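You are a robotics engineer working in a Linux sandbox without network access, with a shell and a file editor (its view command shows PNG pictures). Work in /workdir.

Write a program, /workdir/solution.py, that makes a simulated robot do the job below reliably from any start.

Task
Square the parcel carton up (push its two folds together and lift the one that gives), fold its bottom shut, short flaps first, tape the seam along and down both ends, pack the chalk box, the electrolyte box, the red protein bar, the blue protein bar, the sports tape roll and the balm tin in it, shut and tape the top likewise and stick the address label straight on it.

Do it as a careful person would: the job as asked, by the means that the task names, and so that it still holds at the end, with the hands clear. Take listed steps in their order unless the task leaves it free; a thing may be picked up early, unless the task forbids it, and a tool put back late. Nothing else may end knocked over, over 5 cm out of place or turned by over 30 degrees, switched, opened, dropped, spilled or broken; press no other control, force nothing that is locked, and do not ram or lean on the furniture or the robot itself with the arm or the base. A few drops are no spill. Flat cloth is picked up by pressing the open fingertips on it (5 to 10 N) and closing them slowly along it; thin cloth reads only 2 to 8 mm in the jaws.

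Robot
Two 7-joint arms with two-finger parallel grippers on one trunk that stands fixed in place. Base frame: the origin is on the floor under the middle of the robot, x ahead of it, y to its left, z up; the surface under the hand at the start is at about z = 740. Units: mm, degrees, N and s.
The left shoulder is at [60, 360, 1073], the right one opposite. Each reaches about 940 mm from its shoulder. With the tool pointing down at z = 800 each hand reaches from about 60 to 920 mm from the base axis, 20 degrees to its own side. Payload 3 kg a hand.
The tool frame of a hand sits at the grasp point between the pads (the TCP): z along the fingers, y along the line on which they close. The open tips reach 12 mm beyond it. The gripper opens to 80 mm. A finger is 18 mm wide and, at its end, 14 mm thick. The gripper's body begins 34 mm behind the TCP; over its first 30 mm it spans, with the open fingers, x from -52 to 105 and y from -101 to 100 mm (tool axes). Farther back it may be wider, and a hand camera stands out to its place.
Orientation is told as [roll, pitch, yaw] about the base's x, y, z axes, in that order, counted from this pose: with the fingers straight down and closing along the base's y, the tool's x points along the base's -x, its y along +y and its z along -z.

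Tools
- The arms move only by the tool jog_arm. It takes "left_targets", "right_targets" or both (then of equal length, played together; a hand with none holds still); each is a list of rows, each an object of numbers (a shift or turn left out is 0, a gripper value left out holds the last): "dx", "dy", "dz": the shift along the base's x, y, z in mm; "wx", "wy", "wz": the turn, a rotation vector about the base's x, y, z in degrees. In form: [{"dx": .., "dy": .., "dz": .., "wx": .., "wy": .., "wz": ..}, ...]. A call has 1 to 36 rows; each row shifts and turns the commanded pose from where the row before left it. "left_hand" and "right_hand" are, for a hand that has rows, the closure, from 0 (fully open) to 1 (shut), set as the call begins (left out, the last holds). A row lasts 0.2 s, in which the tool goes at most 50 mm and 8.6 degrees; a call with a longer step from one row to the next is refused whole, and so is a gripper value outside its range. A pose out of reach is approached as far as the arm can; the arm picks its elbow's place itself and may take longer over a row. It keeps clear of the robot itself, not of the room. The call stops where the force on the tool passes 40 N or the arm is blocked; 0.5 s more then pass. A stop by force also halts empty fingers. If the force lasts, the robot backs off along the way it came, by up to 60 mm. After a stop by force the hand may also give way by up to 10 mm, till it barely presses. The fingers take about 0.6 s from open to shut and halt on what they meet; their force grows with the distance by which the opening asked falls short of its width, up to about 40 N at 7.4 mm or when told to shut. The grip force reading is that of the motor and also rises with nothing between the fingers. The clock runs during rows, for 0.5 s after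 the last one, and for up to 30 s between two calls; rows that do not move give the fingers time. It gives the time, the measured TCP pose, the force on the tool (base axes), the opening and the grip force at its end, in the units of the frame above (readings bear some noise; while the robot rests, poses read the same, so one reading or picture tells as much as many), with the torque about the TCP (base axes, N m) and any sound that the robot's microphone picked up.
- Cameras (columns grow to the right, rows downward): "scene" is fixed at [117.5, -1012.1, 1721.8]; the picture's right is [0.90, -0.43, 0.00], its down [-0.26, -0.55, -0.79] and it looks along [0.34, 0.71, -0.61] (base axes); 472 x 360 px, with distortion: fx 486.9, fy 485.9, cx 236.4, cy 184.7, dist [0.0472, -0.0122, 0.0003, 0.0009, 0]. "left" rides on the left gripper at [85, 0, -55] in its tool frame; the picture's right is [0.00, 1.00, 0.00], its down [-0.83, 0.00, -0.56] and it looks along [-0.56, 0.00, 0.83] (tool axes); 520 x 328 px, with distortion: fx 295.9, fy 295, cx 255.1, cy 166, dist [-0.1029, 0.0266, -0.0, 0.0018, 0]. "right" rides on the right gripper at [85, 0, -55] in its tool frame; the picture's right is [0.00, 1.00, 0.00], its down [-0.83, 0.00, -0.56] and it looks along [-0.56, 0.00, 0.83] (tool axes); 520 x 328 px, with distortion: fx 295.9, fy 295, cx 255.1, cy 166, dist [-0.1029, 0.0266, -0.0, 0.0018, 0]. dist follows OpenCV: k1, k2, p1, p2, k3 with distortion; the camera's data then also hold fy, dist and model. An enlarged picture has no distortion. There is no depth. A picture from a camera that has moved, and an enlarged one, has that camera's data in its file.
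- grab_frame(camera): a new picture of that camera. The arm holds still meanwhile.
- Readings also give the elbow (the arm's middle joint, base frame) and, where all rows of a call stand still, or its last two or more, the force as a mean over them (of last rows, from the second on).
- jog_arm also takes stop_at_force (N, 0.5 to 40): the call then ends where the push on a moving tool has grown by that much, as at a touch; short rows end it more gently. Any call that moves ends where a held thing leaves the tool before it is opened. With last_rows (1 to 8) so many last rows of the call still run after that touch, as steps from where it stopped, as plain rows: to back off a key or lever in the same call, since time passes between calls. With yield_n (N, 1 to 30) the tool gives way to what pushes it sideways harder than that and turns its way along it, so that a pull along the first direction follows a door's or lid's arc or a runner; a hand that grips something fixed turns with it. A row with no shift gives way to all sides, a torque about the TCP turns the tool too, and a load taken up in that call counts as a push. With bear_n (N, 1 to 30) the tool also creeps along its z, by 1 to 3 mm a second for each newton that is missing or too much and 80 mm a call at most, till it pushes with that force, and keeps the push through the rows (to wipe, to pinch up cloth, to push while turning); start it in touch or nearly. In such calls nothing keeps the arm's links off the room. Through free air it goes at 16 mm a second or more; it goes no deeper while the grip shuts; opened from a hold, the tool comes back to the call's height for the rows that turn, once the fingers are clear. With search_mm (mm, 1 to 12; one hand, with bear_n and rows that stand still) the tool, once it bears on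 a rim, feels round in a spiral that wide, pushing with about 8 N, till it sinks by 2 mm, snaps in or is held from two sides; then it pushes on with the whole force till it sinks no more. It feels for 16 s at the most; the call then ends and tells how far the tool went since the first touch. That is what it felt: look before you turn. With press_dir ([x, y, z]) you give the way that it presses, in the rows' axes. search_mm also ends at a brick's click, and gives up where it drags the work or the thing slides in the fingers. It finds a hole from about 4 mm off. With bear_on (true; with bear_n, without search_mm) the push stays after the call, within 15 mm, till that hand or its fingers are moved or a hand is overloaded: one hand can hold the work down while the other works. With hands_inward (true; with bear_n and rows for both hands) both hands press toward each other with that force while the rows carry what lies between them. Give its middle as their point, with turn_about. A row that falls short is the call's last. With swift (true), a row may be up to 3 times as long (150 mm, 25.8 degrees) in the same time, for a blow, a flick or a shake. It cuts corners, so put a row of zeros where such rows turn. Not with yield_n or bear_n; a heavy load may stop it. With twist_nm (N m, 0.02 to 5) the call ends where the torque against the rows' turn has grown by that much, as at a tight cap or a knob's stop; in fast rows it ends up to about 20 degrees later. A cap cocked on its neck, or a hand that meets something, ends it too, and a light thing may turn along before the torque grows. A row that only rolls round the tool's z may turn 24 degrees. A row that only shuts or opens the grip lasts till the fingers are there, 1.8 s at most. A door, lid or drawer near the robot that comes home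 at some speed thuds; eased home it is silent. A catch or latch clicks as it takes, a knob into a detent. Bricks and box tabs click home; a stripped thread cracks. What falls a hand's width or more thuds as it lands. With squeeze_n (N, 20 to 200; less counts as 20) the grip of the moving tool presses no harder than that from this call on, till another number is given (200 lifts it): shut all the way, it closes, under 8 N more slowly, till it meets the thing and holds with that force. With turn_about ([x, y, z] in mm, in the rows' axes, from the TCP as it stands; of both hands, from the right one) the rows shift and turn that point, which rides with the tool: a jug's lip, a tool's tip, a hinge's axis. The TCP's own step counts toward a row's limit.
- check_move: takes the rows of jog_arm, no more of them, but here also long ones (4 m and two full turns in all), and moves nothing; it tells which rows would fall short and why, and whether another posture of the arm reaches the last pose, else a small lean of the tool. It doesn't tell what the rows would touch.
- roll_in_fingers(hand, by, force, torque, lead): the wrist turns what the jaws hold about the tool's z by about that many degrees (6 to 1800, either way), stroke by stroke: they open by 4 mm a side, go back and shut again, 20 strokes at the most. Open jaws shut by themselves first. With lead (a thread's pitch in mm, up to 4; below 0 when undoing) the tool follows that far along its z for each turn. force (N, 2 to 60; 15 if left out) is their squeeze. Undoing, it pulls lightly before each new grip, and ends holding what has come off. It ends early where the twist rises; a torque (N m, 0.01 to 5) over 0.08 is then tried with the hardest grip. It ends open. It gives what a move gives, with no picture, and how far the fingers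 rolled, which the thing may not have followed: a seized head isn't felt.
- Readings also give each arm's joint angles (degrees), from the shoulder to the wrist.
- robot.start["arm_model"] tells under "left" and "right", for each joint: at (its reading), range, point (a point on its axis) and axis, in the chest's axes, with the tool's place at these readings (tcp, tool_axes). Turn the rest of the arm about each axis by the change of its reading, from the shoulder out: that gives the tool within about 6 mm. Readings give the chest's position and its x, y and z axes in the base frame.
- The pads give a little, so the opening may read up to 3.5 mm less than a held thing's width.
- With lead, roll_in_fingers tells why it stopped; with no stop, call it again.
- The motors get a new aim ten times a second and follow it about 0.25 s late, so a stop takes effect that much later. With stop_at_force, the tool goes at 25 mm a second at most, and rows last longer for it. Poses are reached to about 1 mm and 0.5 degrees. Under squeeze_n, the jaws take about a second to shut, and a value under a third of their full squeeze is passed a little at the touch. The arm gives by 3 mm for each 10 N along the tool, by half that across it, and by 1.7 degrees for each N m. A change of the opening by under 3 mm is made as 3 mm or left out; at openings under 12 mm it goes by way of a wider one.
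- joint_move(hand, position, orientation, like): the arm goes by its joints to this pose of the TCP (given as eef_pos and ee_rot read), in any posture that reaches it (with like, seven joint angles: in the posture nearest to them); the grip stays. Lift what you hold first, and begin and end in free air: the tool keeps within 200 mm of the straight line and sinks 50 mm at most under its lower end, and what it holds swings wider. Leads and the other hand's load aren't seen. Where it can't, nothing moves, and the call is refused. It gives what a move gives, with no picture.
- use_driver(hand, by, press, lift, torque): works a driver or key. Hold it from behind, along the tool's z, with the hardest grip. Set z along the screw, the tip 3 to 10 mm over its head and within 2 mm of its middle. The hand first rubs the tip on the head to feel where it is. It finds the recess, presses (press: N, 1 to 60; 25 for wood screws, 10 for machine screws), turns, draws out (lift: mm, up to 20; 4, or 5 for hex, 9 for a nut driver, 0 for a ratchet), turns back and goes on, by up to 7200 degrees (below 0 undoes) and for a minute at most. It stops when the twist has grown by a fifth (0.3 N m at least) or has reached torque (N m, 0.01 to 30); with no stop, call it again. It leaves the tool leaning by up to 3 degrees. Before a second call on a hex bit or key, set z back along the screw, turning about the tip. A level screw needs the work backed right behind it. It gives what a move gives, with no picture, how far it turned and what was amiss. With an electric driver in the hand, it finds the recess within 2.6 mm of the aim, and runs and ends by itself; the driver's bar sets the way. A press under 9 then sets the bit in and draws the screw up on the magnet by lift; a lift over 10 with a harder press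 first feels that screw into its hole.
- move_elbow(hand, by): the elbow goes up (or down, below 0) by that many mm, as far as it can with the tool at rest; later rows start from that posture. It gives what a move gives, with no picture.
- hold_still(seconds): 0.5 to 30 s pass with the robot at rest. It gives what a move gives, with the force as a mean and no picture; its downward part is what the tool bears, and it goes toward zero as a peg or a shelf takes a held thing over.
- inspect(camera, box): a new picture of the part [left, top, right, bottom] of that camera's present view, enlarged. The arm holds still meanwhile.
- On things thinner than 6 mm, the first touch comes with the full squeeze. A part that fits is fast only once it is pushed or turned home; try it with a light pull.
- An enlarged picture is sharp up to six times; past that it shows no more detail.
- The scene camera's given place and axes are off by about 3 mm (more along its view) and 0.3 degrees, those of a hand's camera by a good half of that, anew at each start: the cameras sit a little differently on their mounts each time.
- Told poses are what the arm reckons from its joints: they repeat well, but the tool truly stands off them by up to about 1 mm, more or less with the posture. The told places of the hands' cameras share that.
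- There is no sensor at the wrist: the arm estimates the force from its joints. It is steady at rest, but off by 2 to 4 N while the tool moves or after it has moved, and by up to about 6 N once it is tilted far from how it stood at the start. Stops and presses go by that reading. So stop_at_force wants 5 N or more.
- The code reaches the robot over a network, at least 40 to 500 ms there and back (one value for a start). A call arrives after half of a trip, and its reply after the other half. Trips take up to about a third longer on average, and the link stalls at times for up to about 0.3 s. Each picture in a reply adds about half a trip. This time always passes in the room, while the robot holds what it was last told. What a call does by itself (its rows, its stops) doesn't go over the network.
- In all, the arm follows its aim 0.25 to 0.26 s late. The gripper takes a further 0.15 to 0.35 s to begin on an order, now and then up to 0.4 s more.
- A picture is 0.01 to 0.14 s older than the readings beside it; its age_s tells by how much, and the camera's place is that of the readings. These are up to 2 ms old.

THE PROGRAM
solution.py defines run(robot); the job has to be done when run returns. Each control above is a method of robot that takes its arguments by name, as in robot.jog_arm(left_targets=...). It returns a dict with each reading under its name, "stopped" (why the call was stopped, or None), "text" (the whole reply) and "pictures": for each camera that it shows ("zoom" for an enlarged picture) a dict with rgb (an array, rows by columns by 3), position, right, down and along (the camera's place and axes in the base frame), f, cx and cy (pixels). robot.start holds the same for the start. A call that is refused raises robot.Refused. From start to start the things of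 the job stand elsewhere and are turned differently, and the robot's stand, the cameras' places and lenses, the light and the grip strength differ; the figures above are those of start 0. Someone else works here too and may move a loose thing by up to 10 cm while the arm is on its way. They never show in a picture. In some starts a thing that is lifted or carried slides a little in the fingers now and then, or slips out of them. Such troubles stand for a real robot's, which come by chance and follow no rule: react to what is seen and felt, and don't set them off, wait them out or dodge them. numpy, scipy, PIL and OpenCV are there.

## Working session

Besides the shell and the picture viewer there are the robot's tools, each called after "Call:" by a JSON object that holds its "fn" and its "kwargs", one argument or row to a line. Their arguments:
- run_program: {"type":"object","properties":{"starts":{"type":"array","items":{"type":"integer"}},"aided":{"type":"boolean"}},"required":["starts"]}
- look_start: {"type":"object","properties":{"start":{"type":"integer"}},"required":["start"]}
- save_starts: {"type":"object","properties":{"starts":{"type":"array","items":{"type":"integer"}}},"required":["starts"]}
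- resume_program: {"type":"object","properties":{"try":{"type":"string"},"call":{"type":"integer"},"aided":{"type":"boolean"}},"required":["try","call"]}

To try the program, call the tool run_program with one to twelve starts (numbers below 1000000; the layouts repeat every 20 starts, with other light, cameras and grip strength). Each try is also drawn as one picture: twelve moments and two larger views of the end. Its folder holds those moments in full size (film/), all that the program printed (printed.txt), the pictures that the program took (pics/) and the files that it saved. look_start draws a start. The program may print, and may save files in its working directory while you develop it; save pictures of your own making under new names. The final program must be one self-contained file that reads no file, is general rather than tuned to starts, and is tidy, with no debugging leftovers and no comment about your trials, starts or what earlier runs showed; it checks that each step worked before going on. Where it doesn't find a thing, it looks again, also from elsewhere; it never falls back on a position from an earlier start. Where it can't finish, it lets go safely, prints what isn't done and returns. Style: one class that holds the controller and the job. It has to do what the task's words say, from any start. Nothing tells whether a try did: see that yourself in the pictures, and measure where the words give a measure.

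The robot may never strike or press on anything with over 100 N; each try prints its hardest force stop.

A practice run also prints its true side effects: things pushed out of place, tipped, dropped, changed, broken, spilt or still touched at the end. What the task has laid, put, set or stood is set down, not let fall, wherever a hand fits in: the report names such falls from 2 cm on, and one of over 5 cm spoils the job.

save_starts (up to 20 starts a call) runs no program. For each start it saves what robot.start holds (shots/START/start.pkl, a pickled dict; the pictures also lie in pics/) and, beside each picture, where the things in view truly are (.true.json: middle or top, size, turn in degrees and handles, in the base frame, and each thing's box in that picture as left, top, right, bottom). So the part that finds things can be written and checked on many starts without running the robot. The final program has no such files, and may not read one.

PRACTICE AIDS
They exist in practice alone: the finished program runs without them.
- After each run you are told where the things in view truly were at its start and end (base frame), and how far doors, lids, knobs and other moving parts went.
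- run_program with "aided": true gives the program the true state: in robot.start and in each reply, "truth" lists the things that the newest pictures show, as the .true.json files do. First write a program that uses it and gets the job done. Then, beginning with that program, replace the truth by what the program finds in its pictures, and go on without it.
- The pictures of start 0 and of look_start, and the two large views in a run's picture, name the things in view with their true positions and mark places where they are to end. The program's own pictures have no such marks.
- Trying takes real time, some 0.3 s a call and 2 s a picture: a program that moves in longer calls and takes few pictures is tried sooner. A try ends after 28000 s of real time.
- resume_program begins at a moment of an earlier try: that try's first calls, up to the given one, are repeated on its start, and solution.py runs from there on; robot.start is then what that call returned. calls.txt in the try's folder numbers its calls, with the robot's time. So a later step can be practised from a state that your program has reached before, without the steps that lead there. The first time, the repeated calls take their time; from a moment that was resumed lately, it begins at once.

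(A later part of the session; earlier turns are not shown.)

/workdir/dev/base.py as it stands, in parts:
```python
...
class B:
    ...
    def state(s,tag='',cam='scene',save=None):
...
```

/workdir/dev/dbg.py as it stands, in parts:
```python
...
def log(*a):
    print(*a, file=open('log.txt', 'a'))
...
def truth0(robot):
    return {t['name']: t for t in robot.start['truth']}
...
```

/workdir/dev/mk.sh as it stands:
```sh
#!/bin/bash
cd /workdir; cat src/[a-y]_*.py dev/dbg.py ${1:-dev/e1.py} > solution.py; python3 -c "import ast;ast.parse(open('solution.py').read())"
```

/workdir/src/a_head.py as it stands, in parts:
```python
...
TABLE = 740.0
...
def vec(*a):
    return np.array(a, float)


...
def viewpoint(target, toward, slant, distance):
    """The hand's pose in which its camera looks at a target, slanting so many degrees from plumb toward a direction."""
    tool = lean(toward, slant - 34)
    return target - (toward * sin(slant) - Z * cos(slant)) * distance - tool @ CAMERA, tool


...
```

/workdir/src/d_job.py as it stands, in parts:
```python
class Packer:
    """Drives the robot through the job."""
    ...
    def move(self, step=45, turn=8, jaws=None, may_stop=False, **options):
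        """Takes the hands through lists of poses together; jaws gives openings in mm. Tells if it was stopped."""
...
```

View /tmp/m.png

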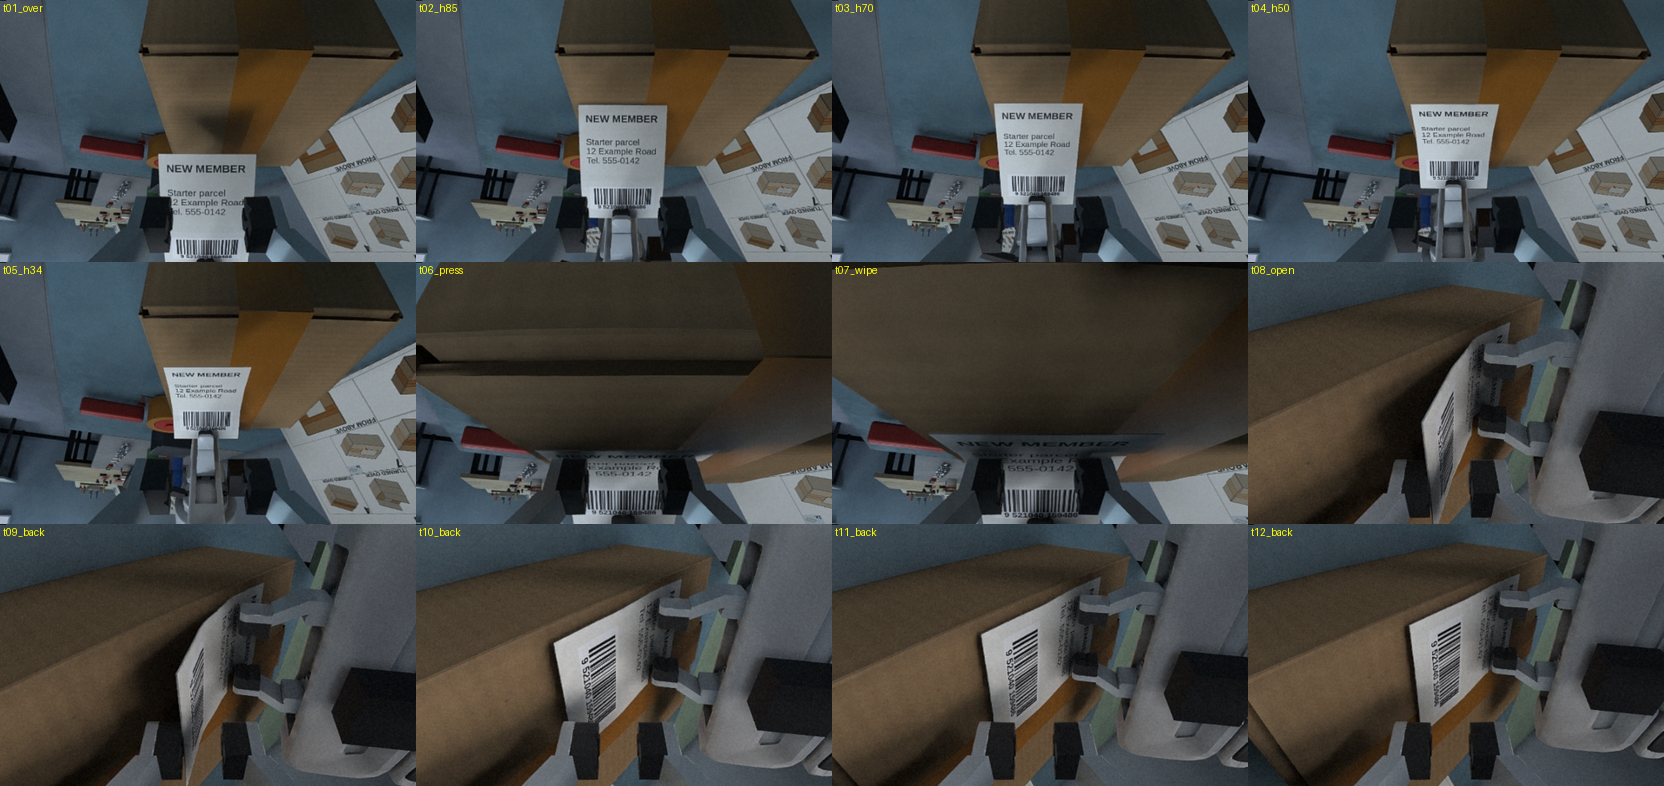

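```bash
cd /workdir
cp dev/e1.py dev/e_label.py; sed -n '/^def run/,$p' runs/060_start20/solution.py
```

```text
def run(robot):
    b=Packer(robot); T=truth0(robot)
    def snap(cam,name):
        T.update(b.state(cam,name))
    try:
        b.move(left=viewpoint(vec(560,340,TABLE),X,10,560),right=viewpoint(vec(600,-400,TABLE),X,10,540))
        snap('left','items'); snap('right','tools'); snap('scene','scene')
        b.move(right=viewpoint(vec(540,-40,TABLE),X,10,500))
        snap('right','flat')
    except Trouble as t: log('TROUBLE',t)
    json.dump(T,open('truth.json','w'))
```

```bash
cd /workdir && cat > dev/e1.py <<'E'
def run(robot):
    b=Packer(robot); T=truth0(robot)
    def snap(cam,name):
        T.update(b.state(cam,name))
    try:
        b.move(left=viewpoint(vec(560,340,TABLE),X,10,560),right=viewpoint(vec(600,-400,TABLE),X,10,540))
        snap('left','items'); snap('right','tools'); snap('scene','scene')
        b.move(right=viewpoint(vec(540,-40,TABLE),X,10,500))
        snap('right','flat')
        b.move(right=viewpoint(vec(700,-20,TABLE),X,25,560))
        snap('right','back')
    except Trouble as t: log('TROUBLE',t)
    json.dump(T,open('truth.json','w'))
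E
dev/mk.sh
```

```text
(no output)
```

Call:
{"fn": "run_program", "kwargs": {
  "starts": [30,31,32,33,34,35,36,37,38,39],
  "aided": true
}}

```text
start 30: the program ran to its end; ended at 6 s after 8 calls; force stops 0; side effects: none; picture: runs/077_start30/film.png
truly, at the start (base frame, mm): parcel carton middle [588.0, 15.0, 742.0], turned -90.0 degrees; chalk box middle [784.0, 39.0, 757.0], turned 159.0 degrees; parcel carton inside top [543.0, 15.0, 828.0], turned -90.0 degrees; electrolyte box middle [683.0, 218.0, 753.0], turned -129.0 degrees; red protein bar middle [449.0, 349.0, 749.0], turned 103.0 degrees; blue protein bar middle [548.0, 220.0, 749.0], turned -94.0 degrees; sports tape roll middle [573.0, 413.0, 752.0], turned -169.0 degrees; balm tin middle [742.0, 323.0, 751.0], turned -67.0 degrees; address label middle [663.0, -515.0, 815.0], turned -90.0 degrees; parcel carton back wall middle [588.0, -155.0, 752.0], turned to 178.0 degrees (shut 90.0, open 0.0); parcel carton right wall middle [588.0, -190.0, 745.0], turned to 2.0 degrees (shut 90.0, open 0.0); parcel carton back bottom flap middle [494.0, -155.0, 752.0], turned to 0.0 degrees (shut 90.0, open 0.0); parcel carton right bottom flap middle [498.0, -190.0, 745.0], turned to -0.0 degrees (shut 90.0, open 0.0); parcel carton back top flap middle [682.0, -155.0, 752.0], turned to 0.0 degrees (shut 90.0, open 0.0); red tape gun middle [587.0, -356.0, 769.0], turned 2.0 degrees; parcel carton front bottom flap middle [494.0, 15.0, 742.0], turned to 0.0 degrees (shut 90.0, open 0.0)
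truly, at the end (base frame, mm): parcel carton middle [588.0, 15.0, 742.0], turned -90.0 degrees; chalk box middle [784.0, 39.0, 757.0], turned 159.0 degrees; parcel carton inside top [543.0, 15.0, 828.0], turned -90.0 degrees; electrolyte box middle [683.0, 218.0, 753.0], turned -129.0 degrees; red protein bar middle [449.0, 349.0, 749.0], turned 103.0 degrees; blue protein bar middle [548.0, 220.0, 749.0], turned -94.0 degrees; sports tape roll middle [573.0, 413.0, 752.0], turned -169.0 degrees; balm tin middle [742.0, 323.0, 751.0], turned -67.0 degrees; address label middle [663.0, -515.0, 815.0], turned -90.0 degrees; parcel carton left bottom flap middle [498.0, 50.0, 749.0], turned to 0.0 degrees (shut 90.0, open 0.0); parcel carton left wall middle [588.0, 50.0, 749.0], turned to 2.0 degrees (shut 90.0, open 0.0); parcel carton front bottom flap middle [494.0, 15.0, 742.0], turned to 0.0 degrees (shut 90.0, open 0.0)
truly, parts that move: parcel carton back wall turns from 90 (shut) to 0 (open) degrees: 178 at the start, 178 to 178 on the way, 178 at the end; parcel carton right wall turns from 90 (shut) to 0 (open) degrees: 2 at the start, 2 to 2 on the way, 2 at the end; parcel carton back bottom flap turns from 90 (shut) to 0 (open) degrees: 0 at the start, 0 to 0 on the way, 0 at the end; parcel carton right bottom flap turns from 90 (shut) to 0 (open) degrees: -0 at the start, -0 to -0 on the way, -0 at the end; parcel carton back top flap turns from 90 (shut) to 0 (open) degrees: 0 at the start, 0 to 0 on the way, 0 at the end; parcel carton front bottom flap turns from 90 (shut) to 0 (open) degrees: 0 at the start, 0 to 0 on the way, 0 at the end; parcel carton left bottom flap turns from 90 (shut) to 0 (open) degrees: 0 at the start, 0 to 0 on the way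, 0 at the end; parcel carton left wall turns from 90 (shut) to 0 (open) degrees: 2 at the start, 2 to 2 on the way, 2 at the end

start 31: the program ran to its end; ended at 8 s after 8 calls; force stops 0; side effects: none; picture: runs/077_start31/film.png
truly, at the start (base frame, mm): parcel carton middle [492.0, -54.0, 742.0], turned -77.0 degrees; chalk box middle [648.0, 121.0, 757.0], turned -161.0 degrees; parcel carton inside top [449.0, -64.0, 828.0], turned -77.0 degrees; electrolyte box middle [674.0, 250.0, 753.0], turned 44.0 degrees; red protein bar middle [470.0, 219.0, 749.0], turned 99.0 degrees; blue protein bar middle [731.0, 18.0, 749.0], turned -64.0 degrees; sports tape roll middle [417.0, 349.0, 752.0], turned -122.0 degrees; balm tin middle [555.0, 301.0, 751.0], turned 106.0 degrees; address label middle [570.0, -622.0, 815.0], turned -68.0 degrees; parcel carton back wall middle [531.0, -219.0, 752.0], turned to 178.0 degrees (shut 90.0, open 0.0); parcel carton back bottom flap middle [439.0, -240.0, 752.0], turned to 0.0 degrees (shut 90.0, open 0.0); parcel carton right wall middle [539.0, -253.0, 745.0], turned to 2.0 degrees (shut 90.0, open 0.0); parcel carton back top flap middle [622.0, -198.0, 752.0], turned to 0.0 degrees (shut 90.0, open 0.0); parcel carton right bottom flap middle [451.0, -274.0, 745.0], turned to -0.0 degrees (shut 90.0, open 0.0); parcel carton right top flap middle [626.0, -233.0, 745.0], turned to -0.0 degrees (shut 90.0, open 0.0); parcel carton left wall middle [484.0, -19.0, 749.0], turned to 2.0 degrees (shut 90.0, open 0.0)
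truly, at the end (base frame, mm): parcel carton middle [492.0, -54.0, 742.0], turned -77.0 degrees; chalk box middle [648.0, 121.0, 757.0], turned -161.0 degrees; parcel carton inside top [449.0, -64.0, 828.0], turned -77.0 degrees; electrolyte box middle [674.0, 250.0, 753.0], turned 44.0 degrees; red protein bar middle [470.0, 219.0, 749.0], turned 99.0 degrees; blue protein bar middle [731.0, 18.0, 749.0], turned -64.0 degrees; sports tape roll middle [417.0, 349.0, 752.0], turned -122.0 degrees; balm tin middle [555.0, 301.0, 751.0], turned 106.0 degrees; address label middle [570.0, -622.0, 815.0], turned -68.0 degrees; parcel carton left top flap middle [572.0, 1.0, 749.0], turned to 0.0 degrees (shut 90.0, open 0.0); parcel carton left wall middle [484.0, -19.0, 749.0], turned to 2.0 degrees (shut 90.0, open 0.0); parcel carton front top flap middle [583.0, -32.0, 742.0], turned to 0.0 degrees (shut 90.0, open 0.0)
truly, parts that move: parcel carton back wall turns from 90 (shut) to 0 (open) degrees: 178 at the start, 178 to 178 on the way, 178 at the end; parcel carton back bottom flap turns from 90 (shut) to 0 (open) degrees: 0 at the start, 0 to 0 on the way, 0 at the end; parcel carton right wall turns from 90 (shut) to 0 (open) degrees: 2 at the start, 2 to 2 on the way, 2 at the end; parcel carton back top flap turns from 90 (shut) to 0 (open) degrees: 0 at the start, 0 to 0 on the way, 0 at the end; parcel carton right bottom flap turns from 90 (shut) to 0 (open) degrees: -0 at the start, -0 to -0 on the way, -0 at the end; parcel carton right top flap turns from 90 (shut) to 0 (open) degrees: -0 at the start, -0 to -0 on the way, -0 at the end; parcel carton left wall turns from 90 (shut) to 0 (open) degrees: 2 at the start, 2 to 2 on the way, 2 at the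 end; parcel carton left top flap turns from 90 (shut) to 0 (open) degrees: 0 at the start, 0 to 0 on the way, 0 at the end

start 32: the program ran to its end; ended at 8 s after 8 calls; force stops 0; side effects: none; picture: runs/077_start32/film.png
truly, at the start (base frame, mm): parcel carton middle [588.0, 37.0, 742.0], turned -81.0 degrees; chalk box middle [737.0, 275.0, 757.0], turned -23.0 degrees; parcel carton inside top [544.0, 30.0, 828.0], turned -81.0 degrees; electrolyte box middle [505.0, 341.0, 753.0], turned -173.0 degrees; red protein bar middle [508.0, 217.0, 749.0], turned 21.0 degrees; blue protein bar middle [616.0, 245.0, 749.0], turned -115.0 degrees; sports tape roll middle [565.0, 428.0, 752.0], turned -73.0 degrees; balm tin middle [877.0, 270.0, 751.0], turned 40.0 degrees; address label middle [777.0, -461.0, 815.0], turned -122.0 degrees; parcel carton back bottom flap middle [523.0, -146.0, 752.0], turned to 0.0 degrees (shut 90.0, open 0.0); parcel carton front bottom flap middle [495.0, 22.0, 742.0], turned to 0.0 degrees (shut 90.0, open 0.0); parcel carton left bottom flap middle [493.0, 57.0, 749.0], turned to 0.0 degrees (shut 90.0, open 0.0); parcel carton back wall middle [616.0, -131.0, 752.0], turned to 178.0 degrees (shut 90.0, open 0.0); parcel carton left wall middle [582.0, 72.0, 749.0], turned to 2.0 degrees (shut 90.0, open 0.0); parcel carton back top flap middle [708.0, -115.0, 752.0], turned to 0.0 degrees (shut 90.0, open 0.0); parcel carton front top flap middle [680.0, 52.0, 742.0], turned to 0.0 degrees (shut 90.0, open 0.0)
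truly, at the end (base frame, mm): parcel carton middle [588.0, 37.0, 742.0], turned -81.0 degrees; chalk box middle [737.0, 275.0, 757.0], turned -23.0 degrees; parcel carton inside top [544.0, 30.0, 828.0], turned -81.0 degrees; electrolyte box middle [505.0, 341.0, 753.0], turned -173.0 degrees; red protein bar middle [508.0, 217.0, 749.0], turned 21.0 degrees; blue protein bar middle [616.0, 245.0, 749.0], turned -115.0 degrees; sports tape roll middle [565.0, 428.0, 752.0], turned -73.0 degrees; balm tin middle [877.0, 270.0, 751.0], turned 40.0 degrees; address label middle [777.0, -461.0, 815.0], turned -122.0 degrees; parcel carton left bottom flap middle [493.0, 57.0, 749.0], turned to 0.0 degrees (shut 90.0, open 0.0); parcel carton front bottom flap middle [495.0, 22.0, 742.0], turned to 0.0 degrees (shut 90.0, open 0.0); parcel carton left wall middle [582.0, 72.0, 749.0], turned to 2.0 degrees (shut 90.0, open 0.0); parcel carton back bottom flap middle [523.0, -146.0, 752.0], turned to 0.0 degrees (shut 90.0, open 0.0); parcel carton back wall middle [616.0, -131.0, 752.0], turned to 178.0 degrees (shut 90.0, open 0.0)
truly, parts that move: parcel carton back bottom flap turns from 90 (shut) to 0 (open) degrees: 0 at the start, 0 to 0 on the way, 0 at the end; parcel carton front bottom flap turns from 90 (shut) to 0 (open) degrees: 0 at the start, 0 to 0 on the way, 0 at the end; parcel carton left bottom flap turns from 90 (shut) to 0 (open) degrees: 0 at the start, 0 to 0 on the way, 0 at the end; parcel carton back wall turns from 90 (shut) to 0 (open) degrees: 178 at the start, 178 to 178 on the way, 178 at the end; parcel carton left wall turns from 90 (shut) to 0 (open) degrees: 2 at the start, 2 to 2 on the way, 2 at the end; parcel carton back top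 flap turns from 90 (shut) to 0 (open) degrees: 0 at the start, 0 to 0 on the way, 0 at the end; parcel carton front top flap turns from 90 (shut) to 0 (open) degrees: 0 at the start, 0 to 0 on the way, 0 at the end; parcel carton right bottom flap turns from 90 (shut) to 0 (open) degrees: -0 at the start, -0 to -0 on the way, -0 at the end

start 33: the program ran to its end; ended at 11 s after 8 calls; force stops 0; side effects: none; picture: runs/077_start33/film.png
truly, at the start (base frame, mm): parcel carton middle [391.0, 59.0, 742.0], turned -85.0 degrees; chalk box middle [428.0, 339.0, 757.0], turned 5.0 degrees; parcel carton inside top [347.0, 55.0, 828.0], turned -85.0 degrees; electrolyte box middle [609.0, -71.0, 753.0], turned 123.0 degrees; red protein bar middle [468.0, 274.0, 749.0], turned 178.0 degrees; blue protein bar middle [556.0, 387.0, 749.0], turned 158.0 degrees; sports tape roll middle [416.0, 454.0, 752.0], turned 99.0 degrees; balm tin middle [301.0, 271.0, 751.0], turned -42.0 degrees; address label middle [549.0, -471.0, 815.0], turned -87.0 degrees; parcel carton back top flap middle [500.0, -102.0, 752.0], turned to 0.0 degrees (shut 90.0, open 0.0); parcel carton right top flap middle [500.0, -137.0, 745.0], turned to -0.0 degrees (shut 90.0, open 0.0); parcel carton front top flap middle [485.0, 67.0, 742.0], turned to 0.0 degrees (shut 90.0, open 0.0); parcel carton back wall middle [407.0, -110.0, 752.0], turned to 178.0 degrees (shut 90.0, open 0.0); parcel carton left top flap middle [477.0, 102.0, 749.0], turned to 0.0 degrees (shut 90.0, open 0.0); parcel carton right wall middle [410.0, -146.0, 745.0], turned to 2.0 degrees (shut 90.0, open 0.0); leaflet middle [807.0, -25.0, 873.0], turned -90.0 degrees
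truly, at the end (base frame, mm): parcel carton middle [391.0, 59.0, 742.0], turned -85.0 degrees; chalk box middle [428.0, 339.0, 757.0], turned 5.0 degrees; parcel carton inside top [347.0, 55.0, 828.0], turned -85.0 degrees; electrolyte box middle [609.0, -71.0, 753.0], turned 123.0 degrees; red protein bar middle [468.0, 274.0, 749.0], turned 178.0 degrees; blue protein bar middle [556.0, 387.0, 749.0], turned 158.0 degrees; sports tape roll middle [416.0, 454.0, 752.0], turned 99.0 degrees; balm tin middle [301.0, 271.0, 751.0], turned -42.0 degrees; address label middle [549.0, -471.0, 815.0], turned -87.0 degrees; parcel carton back top flap middle [500.0, -102.0, 752.0], turned to 0.0 degrees (shut 90.0, open 0.0); leaflet middle [807.0, -25.0, 873.0], turned -90.0 degrees; parcel carton front top flap middle [485.0, 67.0, 742.0], turned to 0.0 degrees (shut 90.0, open 0.0)
truly, parts that move: parcel carton back top flap turns from 90 (shut) to 0 (open) degrees: 0 at the start, 0 to 0 on the way, 0 at the end; parcel carton right top flap turns from 90 (shut) to 0 (open) degrees: -0 at the start, -0 to -0 on the way, -0 at the end; parcel carton front top flap turns from 90 (shut) to 0 (open) degrees: 0 at the start, 0 to 0 on the way, 0 at the end; parcel carton back wall turns from 90 (shut) to 0 (open) degrees: 178 at the start, 178 to 178 on the way, 178 at the end; parcel carton left top flap turns from 90 (shut) to 0 (open) degrees: 0 at the start, 0 to 0 on the way, 0 at the end; parcel carton right wall turns from 90 (shut) to 0 (open) degrees: 2 at the start, 2 to 2 on the way, 2 at the end

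start 34: the program ran to its end; ended at 9 s after 8 calls; force stops 0; side effects: none; picture: runs/077_start34/film.png
truly, at the start (base frame, mm): parcel carton middle [491.0, 128.0, 742.0], turned -75.0 degrees; chalk box middle [382.0, 434.0, 757.0], turned 142.0 degrees; parcel carton inside top [448.0, 116.0, 828.0], turned -75.0 degrees; electrolyte box middle [708.0, 189.0, 753.0], turned -12.0 degrees; red protein bar middle [738.0, 461.0, 749.0], turned 39.0 degrees; blue protein bar middle [533.0, 369.0, 749.0], turned -64.0 degrees; sports tape roll middle [433.0, 574.0, 752.0], turned 76.0 degrees; balm tin middle [542.0, 520.0, 751.0], turned 114.0 degrees; address label middle [562.0, -397.0, 815.0], turned -70.0 degrees; parcel carton back top flap middle [627.0, -11.0, 752.0], turned to 0.0 degrees (shut 90.0, open 0.0); parcel carton back wall middle [536.0, -36.0, 752.0], turned to 178.0 degrees (shut 90.0, open 0.0); parcel carton right wall middle [546.0, -70.0, 745.0], turned to 2.0 degrees (shut 90.0, open 0.0); red tape gun middle [613.0, -200.0, 769.0], turned -5.0 degrees; parcel carton back bottom flap middle [446.0, -61.0, 752.0], turned to 0.0 degrees (shut 90.0, open 0.0); parcel carton front top flap middle [581.0, 153.0, 742.0], turned to 0.0 degrees (shut 90.0, open 0.0); parcel carton left top flap middle [568.0, 186.0, 749.0], turned to 0.0 degrees (shut 90.0, open 0.0)
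truly, at the end (base frame, mm): parcel carton middle [491.0, 128.0, 742.0], turned -75.0 degrees; chalk box middle [382.0, 434.0, 757.0], turned 142.0 degrees; parcel carton inside top [448.0, 116.0, 828.0], turned -75.0 degrees; electrolyte box middle [708.0, 189.0, 753.0], turned -12.0 degrees; red protein bar middle [738.0, 461.0, 749.0], turned 39.0 degrees; blue protein bar middle [533.0, 369.0, 749.0], turned -64.0 degrees; sports tape roll middle [433.0, 574.0, 752.0], turned 76.0 degrees; balm tin middle [542.0, 520.0, 751.0], turned 114.0 degrees; address label middle [562.0, -397.0, 815.0], turned -70.0 degrees; parcel carton back wall middle [536.0, -36.0, 752.0], turned to 178.0 degrees (shut 90.0, open 0.0); parcel carton back top flap middle [627.0, -11.0, 752.0], turned to 0.0 degrees (shut 90.0, open 0.0); parcel carton right wall middle [546.0, -70.0, 745.0], turned to 2.0 degrees (shut 90.0, open 0.0); parcel carton back bottom flap middle [446.0, -61.0, 752.0], turned to 0.0 degrees (shut 90.0, open 0.0)
truly, parts that move: parcel carton back top flap turns from 90 (shut) to 0 (open) degrees: 0 at the start, 0 to 0 on the way, 0 at the end; parcel carton back wall turns from 90 (shut) to 0 (open) degrees: 178 at the start, 178 to 178 on the way, 178 at the end; parcel carton right wall turns from 90 (shut) to 0 (open) degrees: 2 at the start, 2 to 2 on the way, 2 at the end; parcel carton back bottom flap turns from 90 (shut) to 0 (open) degrees: 0 at the start, 0 to 0 on the way, 0 at the end; parcel carton front top flap turns from 90 (shut) to 0 (open) degrees: 0 at the start, 0 to 0 on the way, 0 at the end; parcel carton left top flap turns from 90 (shut) to 0 (open) degrees: 0 at the start, 0 to 0 on the way, 0 at the end; parcel carton right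 bottom flap turns from 90 (shut) to 0 (open) degrees: -0 at the start, -0 to -0 on the way, -0 at the end; parcel carton front bottom flap turns from 90 (shut) to 0 (open) degrees: 0 at the start, 0 to 0 on the way, 0 at the end

start 35: the program ran to its end; ended at 6 s after 8 calls; force stops 0; side effects: none; picture: runs/077_start35/film.png
truly, at the start (base frame, mm): parcel carton middle [551.0, -26.0, 742.0], turned -58.0 degrees; chalk box middle [803.0, 107.0, 757.0], turned -80.0 degrees; parcel carton inside top [513.0, -50.0, 828.0], turned -58.0 degrees; electrolyte box middle [591.0, 251.0, 753.0], turned 12.0 degrees; red protein bar middle [687.0, 169.0, 749.0], turned -88.0 degrees; blue protein bar middle [665.0, 428.0, 749.0], turned -173.0 degrees; sports tape roll middle [441.0, 266.0, 752.0], turned 55.0 degrees; balm tin middle [491.0, 371.0, 751.0], turned 150.0 degrees; address label middle [545.0, -510.0, 815.0], turned -111.0 degrees; parcel carton back wall middle [641.0, -171.0, 752.0], turned to 178.0 degrees (shut 90.0, open 0.0); parcel carton back bottom flap middle [561.0, -220.0, 752.0], turned to 0.0 degrees (shut 90.0, open 0.0); parcel carton front bottom flap middle [472.0, -76.0, 742.0], turned to 0.0 degrees (shut 90.0, open 0.0); parcel carton left bottom flap middle [456.0, -44.0, 749.0], turned to 0.0 degrees (shut 90.0, open 0.0); parcel carton left wall middle [533.0, 3.0, 749.0], turned to 2.0 degrees (shut 90.0, open 0.0); parcel carton back top flap middle [720.0, -122.0, 752.0], turned to 0.0 degrees (shut 90.0, open 0.0); parcel carton front top flap middle [631.0, 23.0, 742.0], turned to 0.0 degrees (shut 90.0, open 0.0)
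truly, at the end (base frame, mm): parcel carton middle [551.0, -26.0, 742.0], turned -58.0 degrees; chalk box middle [803.0, 107.0, 757.0], turned -80.0 degrees; parcel carton inside top [513.0, -50.0, 828.0], turned -58.0 degrees; electrolyte box middle [591.0, 251.0, 753.0], turned 12.0 degrees; red protein bar middle [687.0, 169.0, 749.0], turned -88.0 degrees; blue protein bar middle [665.0, 428.0, 749.0], turned -173.0 degrees; sports tape roll middle [441.0, 266.0, 752.0], turned 55.0 degrees; balm tin middle [491.0, 371.0, 751.0], turned 150.0 degrees; address label middle [545.0, -510.0, 815.0], turned -111.0 degrees; parcel carton left wall middle [533.0, 3.0, 749.0], turned to 2.0 degrees (shut 90.0, open 0.0); parcel carton left bottom flap middle [456.0, -44.0, 749.0], turned to 0.0 degrees (shut 90.0, open 0.0); parcel carton left top flap middle [609.0, 51.0, 749.0], turned to 0.0 degrees (shut 90.0, open 0.0); parcel carton front bottom flap middle [472.0, -76.0, 742.0], turned to 0.0 degrees (shut 90.0, open 0.0); parcel carton front top flap middle [631.0, 23.0, 742.0], turned to 0.0 degrees (shut 90.0, open 0.0)
truly, parts that move: parcel carton back wall turns from 90 (shut) to 0 (open) degrees: 178 at the start, 178 to 178 on the way, 178 at the end; parcel carton back bottom flap turns from 90 (shut) to 0 (open) degrees: 0 at the start, 0 to 0 on the way, 0 at the end; parcel carton front bottom flap turns from 90 (shut) to 0 (open) degrees: 0 at the start, 0 to 0 on the way, 0 at the end; parcel carton left bottom flap turns from 90 (shut) to 0 (open) degrees: 0 at the start, 0 to 0 on the way, 0 at the end; parcel carton left wall turns from 90 (shut) to 0 (open) degrees: 2 at the start, 2 to 2 on the way, 2 at the end; parcel carton back top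 flap turns from 90 (shut) to 0 (open) degrees: 0 at the start, 0 to 0 on the way, 0 at the end; parcel carton front top flap turns from 90 (shut) to 0 (open) degrees: 0 at the start, 0 to 0 on the way, 0 at the end; parcel carton left top flap turns from 90 (shut) to 0 (open) degrees: 0 at the start, 0 to 0 on the way, 0 at the end

start 36: the program ran to its end; ended at 9 s after 8 calls; force stops 0; side effects: none; picture: runs/077_start36/film.png
truly, at the start (base frame, mm): parcel carton middle [488.0, 65.0, 742.0], turned -90.0 degrees; chalk box middle [370.0, 416.0, 757.0], turned 121.0 degrees; parcel carton inside top [443.0, 65.0, 828.0], turned -90.0 degrees; electrolyte box middle [720.0, 254.0, 753.0], turned 173.0 degrees; red protein bar middle [347.0, 294.0, 749.0], turned 64.0 degrees; blue protein bar middle [645.0, 397.0, 749.0], turned 117.0 degrees; sports tape roll middle [460.0, 467.0, 752.0], turned -81.0 degrees; balm tin middle [559.0, 424.0, 751.0], turned 13.0 degrees; address label middle [563.0, -465.0, 815.0], turned -90.0 degrees; parcel carton front top flap middle [582.0, 65.0, 742.0], turned to 0.0 degrees (shut 90.0, open 0.0); parcel carton back top flap middle [582.0, -105.0, 752.0], turned to 0.0 degrees (shut 90.0, open 0.0); parcel carton left top flap middle [578.0, 100.0, 749.0], turned to 0.0 degrees (shut 90.0, open 0.0); parcel carton back wall middle [488.0, -105.0, 752.0], turned to 178.0 degrees (shut 90.0, open 0.0); parcel carton left wall middle [488.0, 100.0, 749.0], turned to 2.0 degrees (shut 90.0, open 0.0); leaflet middle [857.0, -25.0, 873.0], turned -90.0 degrees; parcel carton right wall middle [488.0, -140.0, 745.0], turned to 2.0 degrees (shut 90.0, open 0.0)
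truly, at the end (base frame, mm): parcel carton middle [488.0, 65.0, 742.0], turned -90.0 degrees; chalk box middle [370.0, 416.0, 757.0], turned 121.0 degrees; parcel carton inside top [443.0, 65.0, 828.0], turned -90.0 degrees; electrolyte box middle [720.0, 254.0, 753.0], turned 173.0 degrees; red protein bar middle [347.0, 294.0, 749.0], turned 64.0 degrees; blue protein bar middle [645.0, 397.0, 749.0], turned 117.0 degrees; sports tape roll middle [460.0, 467.0, 752.0], turned -81.0 degrees; balm tin middle [559.0, 424.0, 751.0], turned 13.0 degrees; address label middle [563.0, -465.0, 815.0], turned -90.0 degrees; parcel carton back top flap middle [582.0, -105.0, 752.0], turned to 0.0 degrees (shut 90.0, open 0.0); parcel carton back wall middle [488.0, -105.0, 752.0], turned to 178.0 degrees (shut 90.0, open 0.0); parcel carton front top flap middle [582.0, 65.0, 742.0], turned to 0.0 degrees (shut 90.0, open 0.0); parcel carton left top flap middle [578.0, 100.0, 749.0], turned to 0.0 degrees (shut 90.0, open 0.0); parcel carton left wall middle [488.0, 100.0, 749.0], turned to 2.0 degrees (shut 90.0, open 0.0)
truly, parts that move: parcel carton front top flap turns from 90 (shut) to 0 (open) degrees: 0 at the start, 0 to 0 on the way, 0 at the end; parcel carton back top flap turns from 90 (shut) to 0 (open) degrees: 0 at the start, 0 to 0 on the way, 0 at the end; parcel carton left top flap turns from 90 (shut) to 0 (open) degrees: 0 at the start, 0 to 0 on the way, 0 at the end; parcel carton back wall turns from 90 (shut) to 0 (open) degrees: 178 at the start, 178 to 178 on the way, 178 at the end; parcel carton left wall turns from 90 (shut) to 0 (open) degrees: 2 at the start, 2 to 2 on the way, 2 at the end; parcel carton right wall turns from 90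 (shut) to 0 (open) degrees: 2 at the start, 2 to 2 on the way, 2 at the end; parcel carton back bottom flap turns from 90 (shut) to 0 (open) degrees: 0 at the start, 0 to 0 on the way, 0 at the end; parcel carton right top flap turns from 90 (shut) to 0 (open) degrees: -0 at the start, -0 to -0 on the way, -0 at the end

start 37: the program ran to its end; ended at 7 s after 8 calls; force stops 0; side effects: none; picture: runs/077_start37/film.png
truly, at the start (base frame, mm): parcel carton middle [537.0, 99.0, 742.0], turned -93.0 degrees; chalk box middle [700.0, 521.0, 757.0], turned 96.0 degrees; parcel carton inside top [492.0, 101.0, 828.0], turned -93.0 degrees; electrolyte box middle [640.0, 416.0, 753.0], turned 168.0 degrees; red protein bar middle [500.0, 343.0, 749.0], turned -165.0 degrees; blue protein bar middle [442.0, 434.0, 749.0], turned -62.0 degrees; sports tape roll middle [656.0, 266.0, 752.0], turned -57.0 degrees; balm tin middle [532.0, 481.0, 751.0], turned 86.0 degrees; address label middle [645.0, -462.0, 815.0], turned -73.0 degrees; parcel carton back wall middle [527.0, -71.0, 752.0], turned to 178.0 degrees (shut 90.0, open 0.0); parcel carton back bottom flap middle [433.0, -65.0, 752.0], turned to 0.0 degrees (shut 90.0, open 0.0); parcel carton right bottom flap middle [435.0, -101.0, 745.0], turned to -0.0 degrees (shut 90.0, open 0.0); parcel carton right wall middle [525.0, -106.0, 745.0], turned to 2.0 degrees (shut 90.0, open 0.0); parcel carton back top flap middle [620.0, -76.0, 752.0], turned to 0.0 degrees (shut 90.0, open 0.0); parcel carton front bottom flap middle [443.0, 104.0, 742.0], turned to 0.0 degrees (shut 90.0, open 0.0); parcel carton left bottom flap middle [449.0, 139.0, 749.0], turned to 0.0 degrees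 (shut 90.0, open 0.0)
truly, at the end (base frame, mm): parcel carton middle [537.0, 99.0, 742.0], turned -93.0 degrees; chalk box middle [700.0, 521.0, 757.0], turned 96.0 degrees; parcel carton inside top [492.0, 101.0, 828.0], turned -93.0 degrees; electrolyte box middle [640.0, 416.0, 753.0], turned 168.0 degrees; red protein bar middle [500.0, 343.0, 749.0], turned -165.0 degrees; blue protein bar middle [442.0, 434.0, 749.0], turned -62.0 degrees; sports tape roll middle [656.0, 266.0, 752.0], turned -57.0 degrees; balm tin middle [532.0, 481.0, 751.0], turned 86.0 degrees; address label middle [645.0, -462.0, 815.0], turned -73.0 degrees; parcel carton back wall middle [527.0, -71.0, 752.0], turned to 178.0 degrees (shut 90.0, open 0.0); parcel carton back top flap middle [620.0, -76.0, 752.0], turned to 0.0 degrees (shut 90.0, open 0.0); parcel carton back bottom flap middle [433.0, -65.0, 752.0], turned to 0.0 degrees (shut 90.0, open 0.0); parcel carton right wall middle [525.0, -106.0, 745.0], turned to 2.0 degrees (shut 90.0, open 0.0)
truly, parts that move: parcel carton back wall turns from 90 (shut) to 0 (open) degrees: 178 at the start, 178 to 178 on the way, 178 at the end; parcel carton back bottom flap turns from 90 (shut) to 0 (open) degrees: 0 at the start, 0 to 0 on the way, 0 at the end; parcel carton right bottom flap turns from 90 (shut) to 0 (open) degrees: -0 at the start, -0 to -0 on the way, -0 at the end; parcel carton right wall turns from 90 (shut) to 0 (open) degrees: 2 at the start, 2 to 2 on the way, 2 at the end; parcel carton back top flap turns from 90 (shut) to 0 (open) degrees: 0 at the start, 0 to 0 on the way, 0 at the end; parcel carton front bottom flap turns from 90 (shut) to 0 (open) degrees: 0 at the start, 0 to 0 on the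 way, 0 at the end; parcel carton left bottom flap turns from 90 (shut) to 0 (open) degrees: 0 at the start, 0 to 0 on the way, 0 at the end; parcel carton right top flap turns from 90 (shut) to 0 (open) degrees: -0 at the start, -0 to -0 on the way, -0 at the end

start 38: the program ran to its end; ended at 8 s after 8 calls; force stops 0; side effects: none; picture: runs/077_start38/film.png
truly, at the start (base frame, mm): parcel carton middle [532.0, 140.0, 742.0], turned -83.0 degrees; chalk box middle [754.0, 200.0, 757.0], turned 104.0 degrees; parcel carton inside top [487.0, 135.0, 828.0], turned -83.0 degrees; electrolyte box middle [747.0, 308.0, 753.0], turned 172.0 degrees; red protein bar middle [758.0, 43.0, 749.0], turned 81.0 degrees; blue protein bar middle [461.0, 391.0, 749.0], turned 127.0 degrees; sports tape roll middle [568.0, 330.0, 752.0], turned -148.0 degrees; balm tin middle [664.0, 421.0, 751.0], turned -153.0 degrees; address label middle [691.0, -513.0, 815.0], turned -108.0 degrees; parcel carton back bottom flap middle [458.0, -40.0, 752.0], turned to 0.0 degrees (shut 90.0, open 0.0); parcel carton right bottom flap middle [466.0, -74.0, 745.0], turned to -0.0 degrees (shut 90.0, open 0.0); parcel carton back wall middle [551.0, -29.0, 752.0], turned to 178.0 degrees (shut 90.0, open 0.0); parcel carton right wall middle [555.0, -64.0, 745.0], turned to 2.0 degrees (shut 90.0, open 0.0); parcel carton back top flap middle [644.0, -18.0, 752.0], turned to 0.0 degrees (shut 90.0, open 0.0); parcel carton front bottom flap middle [439.0, 129.0, 742.0], turned to 0.0 degrees (shut 90.0, open 0.0); red tape gun middle [593.0, -248.0, 769.0], turned 7.0 degrees
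truly, at the end (base frame, mm): parcel carton middle [532.0, 140.0, 742.0], turned -83.0 degrees; chalk box middle [754.0, 200.0, 757.0], turned 104.0 degrees; parcel carton inside top [487.0, 135.0, 828.0], turned -83.0 degrees; electrolyte box middle [747.0, 308.0, 753.0], turned 172.0 degrees; red protein bar middle [758.0, 43.0, 749.0], turned 81.0 degrees; blue protein bar middle [461.0, 391.0, 749.0], turned 127.0 degrees; sports tape roll middle [568.0, 330.0, 752.0], turned -148.0 degrees; balm tin middle [664.0, 421.0, 751.0], turned -153.0 degrees; address label middle [691.0, -513.0, 815.0], turned -108.0 degrees; parcel carton back wall middle [551.0, -29.0, 752.0], turned to 178.0 degrees (shut 90.0, open 0.0); parcel carton back bottom flap middle [458.0, -40.0, 752.0], turned to 0.0 degrees (shut 90.0, open 0.0); parcel carton right wall middle [555.0, -64.0, 745.0], turned to 2.0 degrees (shut 90.0, open 0.0); parcel carton back top flap middle [644.0, -18.0, 752.0], turned to 0.0 degrees (shut 90.0, open 0.0); parcel carton right bottom flap middle [466.0, -74.0, 745.0], turned to -0.0 degrees (shut 90.0, open 0.0)
truly, parts that move: parcel carton back bottom flap turns from 90 (shut) to 0 (open) degrees: 0 at the start, 0 to 0 on the way, 0 at the end; parcel carton right bottom flap turns from 90 (shut) to 0 (open) degrees: -0 at the start, -0 to -0 on the way, -0 at the end; parcel carton back wall turns from 90 (shut) to 0 (open) degrees: 178 at the start, 178 to 178 on the way, 178 at the end; parcel carton right wall turns from 90 (shut) to 0 (open) degrees: 2 at the start, 2 to 2 on the way, 2 at the end; parcel carton back top flap turns from 90 (shut) to 0 (open) degrees: 0 at the start, 0 to 0 on the way, 0 at the end; parcel carton front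 bottom flap turns from 90 (shut) to 0 (open) degrees: 0 at the start, 0 to 0 on the way, 0 at the end; parcel carton right top flap turns from 90 (shut) to 0 (open) degrees: -0 at the start, -0 to -0 on the way, -0 at the end

start 39: the program ran to its end; ended at 7 s after 8 calls; force stops 0; side effects: none; picture: runs/077_start39/film.png
truly, at the start (base frame, mm): parcel carton middle [531.0, 112.0, 742.0], turned -79.0 degrees; chalk box middle [749.0, 205.0, 757.0], turned -147.0 degrees; parcel carton inside top [488.0, 103.0, 828.0], turned -79.0 degrees; electrolyte box middle [423.0, 409.0, 753.0], turned 93.0 degrees; red protein bar middle [402.0, 268.0, 749.0], turned -124.0 degrees; blue protein bar middle [639.0, 383.0, 749.0], turned -178.0 degrees; sports tape roll middle [336.0, 393.0, 752.0], turned -133.0 degrees; balm tin middle [533.0, 442.0, 751.0], turned 87.0 degrees; address label middle [655.0, -490.0, 815.0], turned -85.0 degrees; leaflet middle [839.0, -98.0, 873.0], turned -92.0 degrees; parcel carton back top flap middle [657.0, -36.0, 752.0], turned to 0.0 degrees (shut 90.0, open 0.0); parcel carton right top flap middle [660.0, -71.0, 745.0], turned to -0.0 degrees (shut 90.0, open 0.0); parcel carton back wall middle [565.0, -55.0, 752.0], turned to 178.0 degrees (shut 90.0, open 0.0); parcel carton right wall middle [572.0, -89.0, 745.0], turned to 2.0 degrees (shut 90.0, open 0.0); parcel carton front top flap middle [623.0, 130.0, 742.0], turned to 0.0 degrees (shut 90.0, open 0.0); parcel carton left top flap middle [612.0, 164.0, 749.0], turned to 0.0 degrees (shut 90.0, open 0.0)
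truly, at the end (base frame, mm): parcel carton middle [531.0, 112.0, 742.0], turned -79.0 degrees; chalk box middle [749.0, 205.0, 757.0], turned -147.0 degrees; parcel carton inside top [488.0, 103.0, 828.0], turned -79.0 degrees; electrolyte box middle [423.0, 409.0, 753.0], turned 93.0 degrees; red protein bar middle [402.0, 268.0, 749.0], turned -124.0 degrees; blue protein bar middle [639.0, 383.0, 749.0], turned -178.0 degrees; sports tape roll middle [336.0, 393.0, 752.0], turned -133.0 degrees; balm tin middle [533.0, 442.0, 751.0], turned 87.0 degrees; address label middle [655.0, -490.0, 815.0], turned -85.0 degrees; parcel carton back wall middle [565.0, -55.0, 752.0], turned to 178.0 degrees (shut 90.0, open 0.0); parcel carton back bottom flap middle [473.0, -73.0, 752.0], turned to 0.0 degrees (shut 90.0, open 0.0); parcel carton right wall middle [572.0, -89.0, 745.0], turned to 2.0 degrees (shut 90.0, open 0.0); parcel carton back top flap middle [657.0, -36.0, 752.0], turned to 0.0 degrees (shut 90.0, open 0.0); parcel carton right bottom flap middle [483.0, -107.0, 745.0], turned to -0.0 degrees (shut 90.0, open 0.0)
truly, parts that move: parcel carton back top flap turns from 90 (shut) to 0 (open) degrees: 0 at the start, 0 to 0 on the way, 0 at the end; parcel carton right top flap turns from 90 (shut) to 0 (open) degrees: -0 at the start, -0 to -0 on the way, -0 at the end; parcel carton back wall turns from 90 (shut) to 0 (open) degrees: 178 at the start, 178 to 178 on the way, 178 at the end; parcel carton right wall turns from 90 (shut) to 0 (open) degrees: 2 at the start, 2 to 2 on the way, 2 at the end; parcel carton front top flap turns from 90 (shut) to 0 (open) degrees: 0 at the start, 0 to 0 on the way, 0 at the end; parcel carton left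 top flap turns from 90 (shut) to 0 (open) degrees: 0 at the start, 0 to 0 on the way, 0 at the end; parcel carton back bottom flap turns from 90 (shut) to 0 (open) degrees: 0 at the start, 0 to 0 on the way, 0 at the end; parcel carton right bottom flap turns from 90 (shut) to 0 (open) degrees: -0 at the start, -0 to -0 on the way, -0 at the end
```

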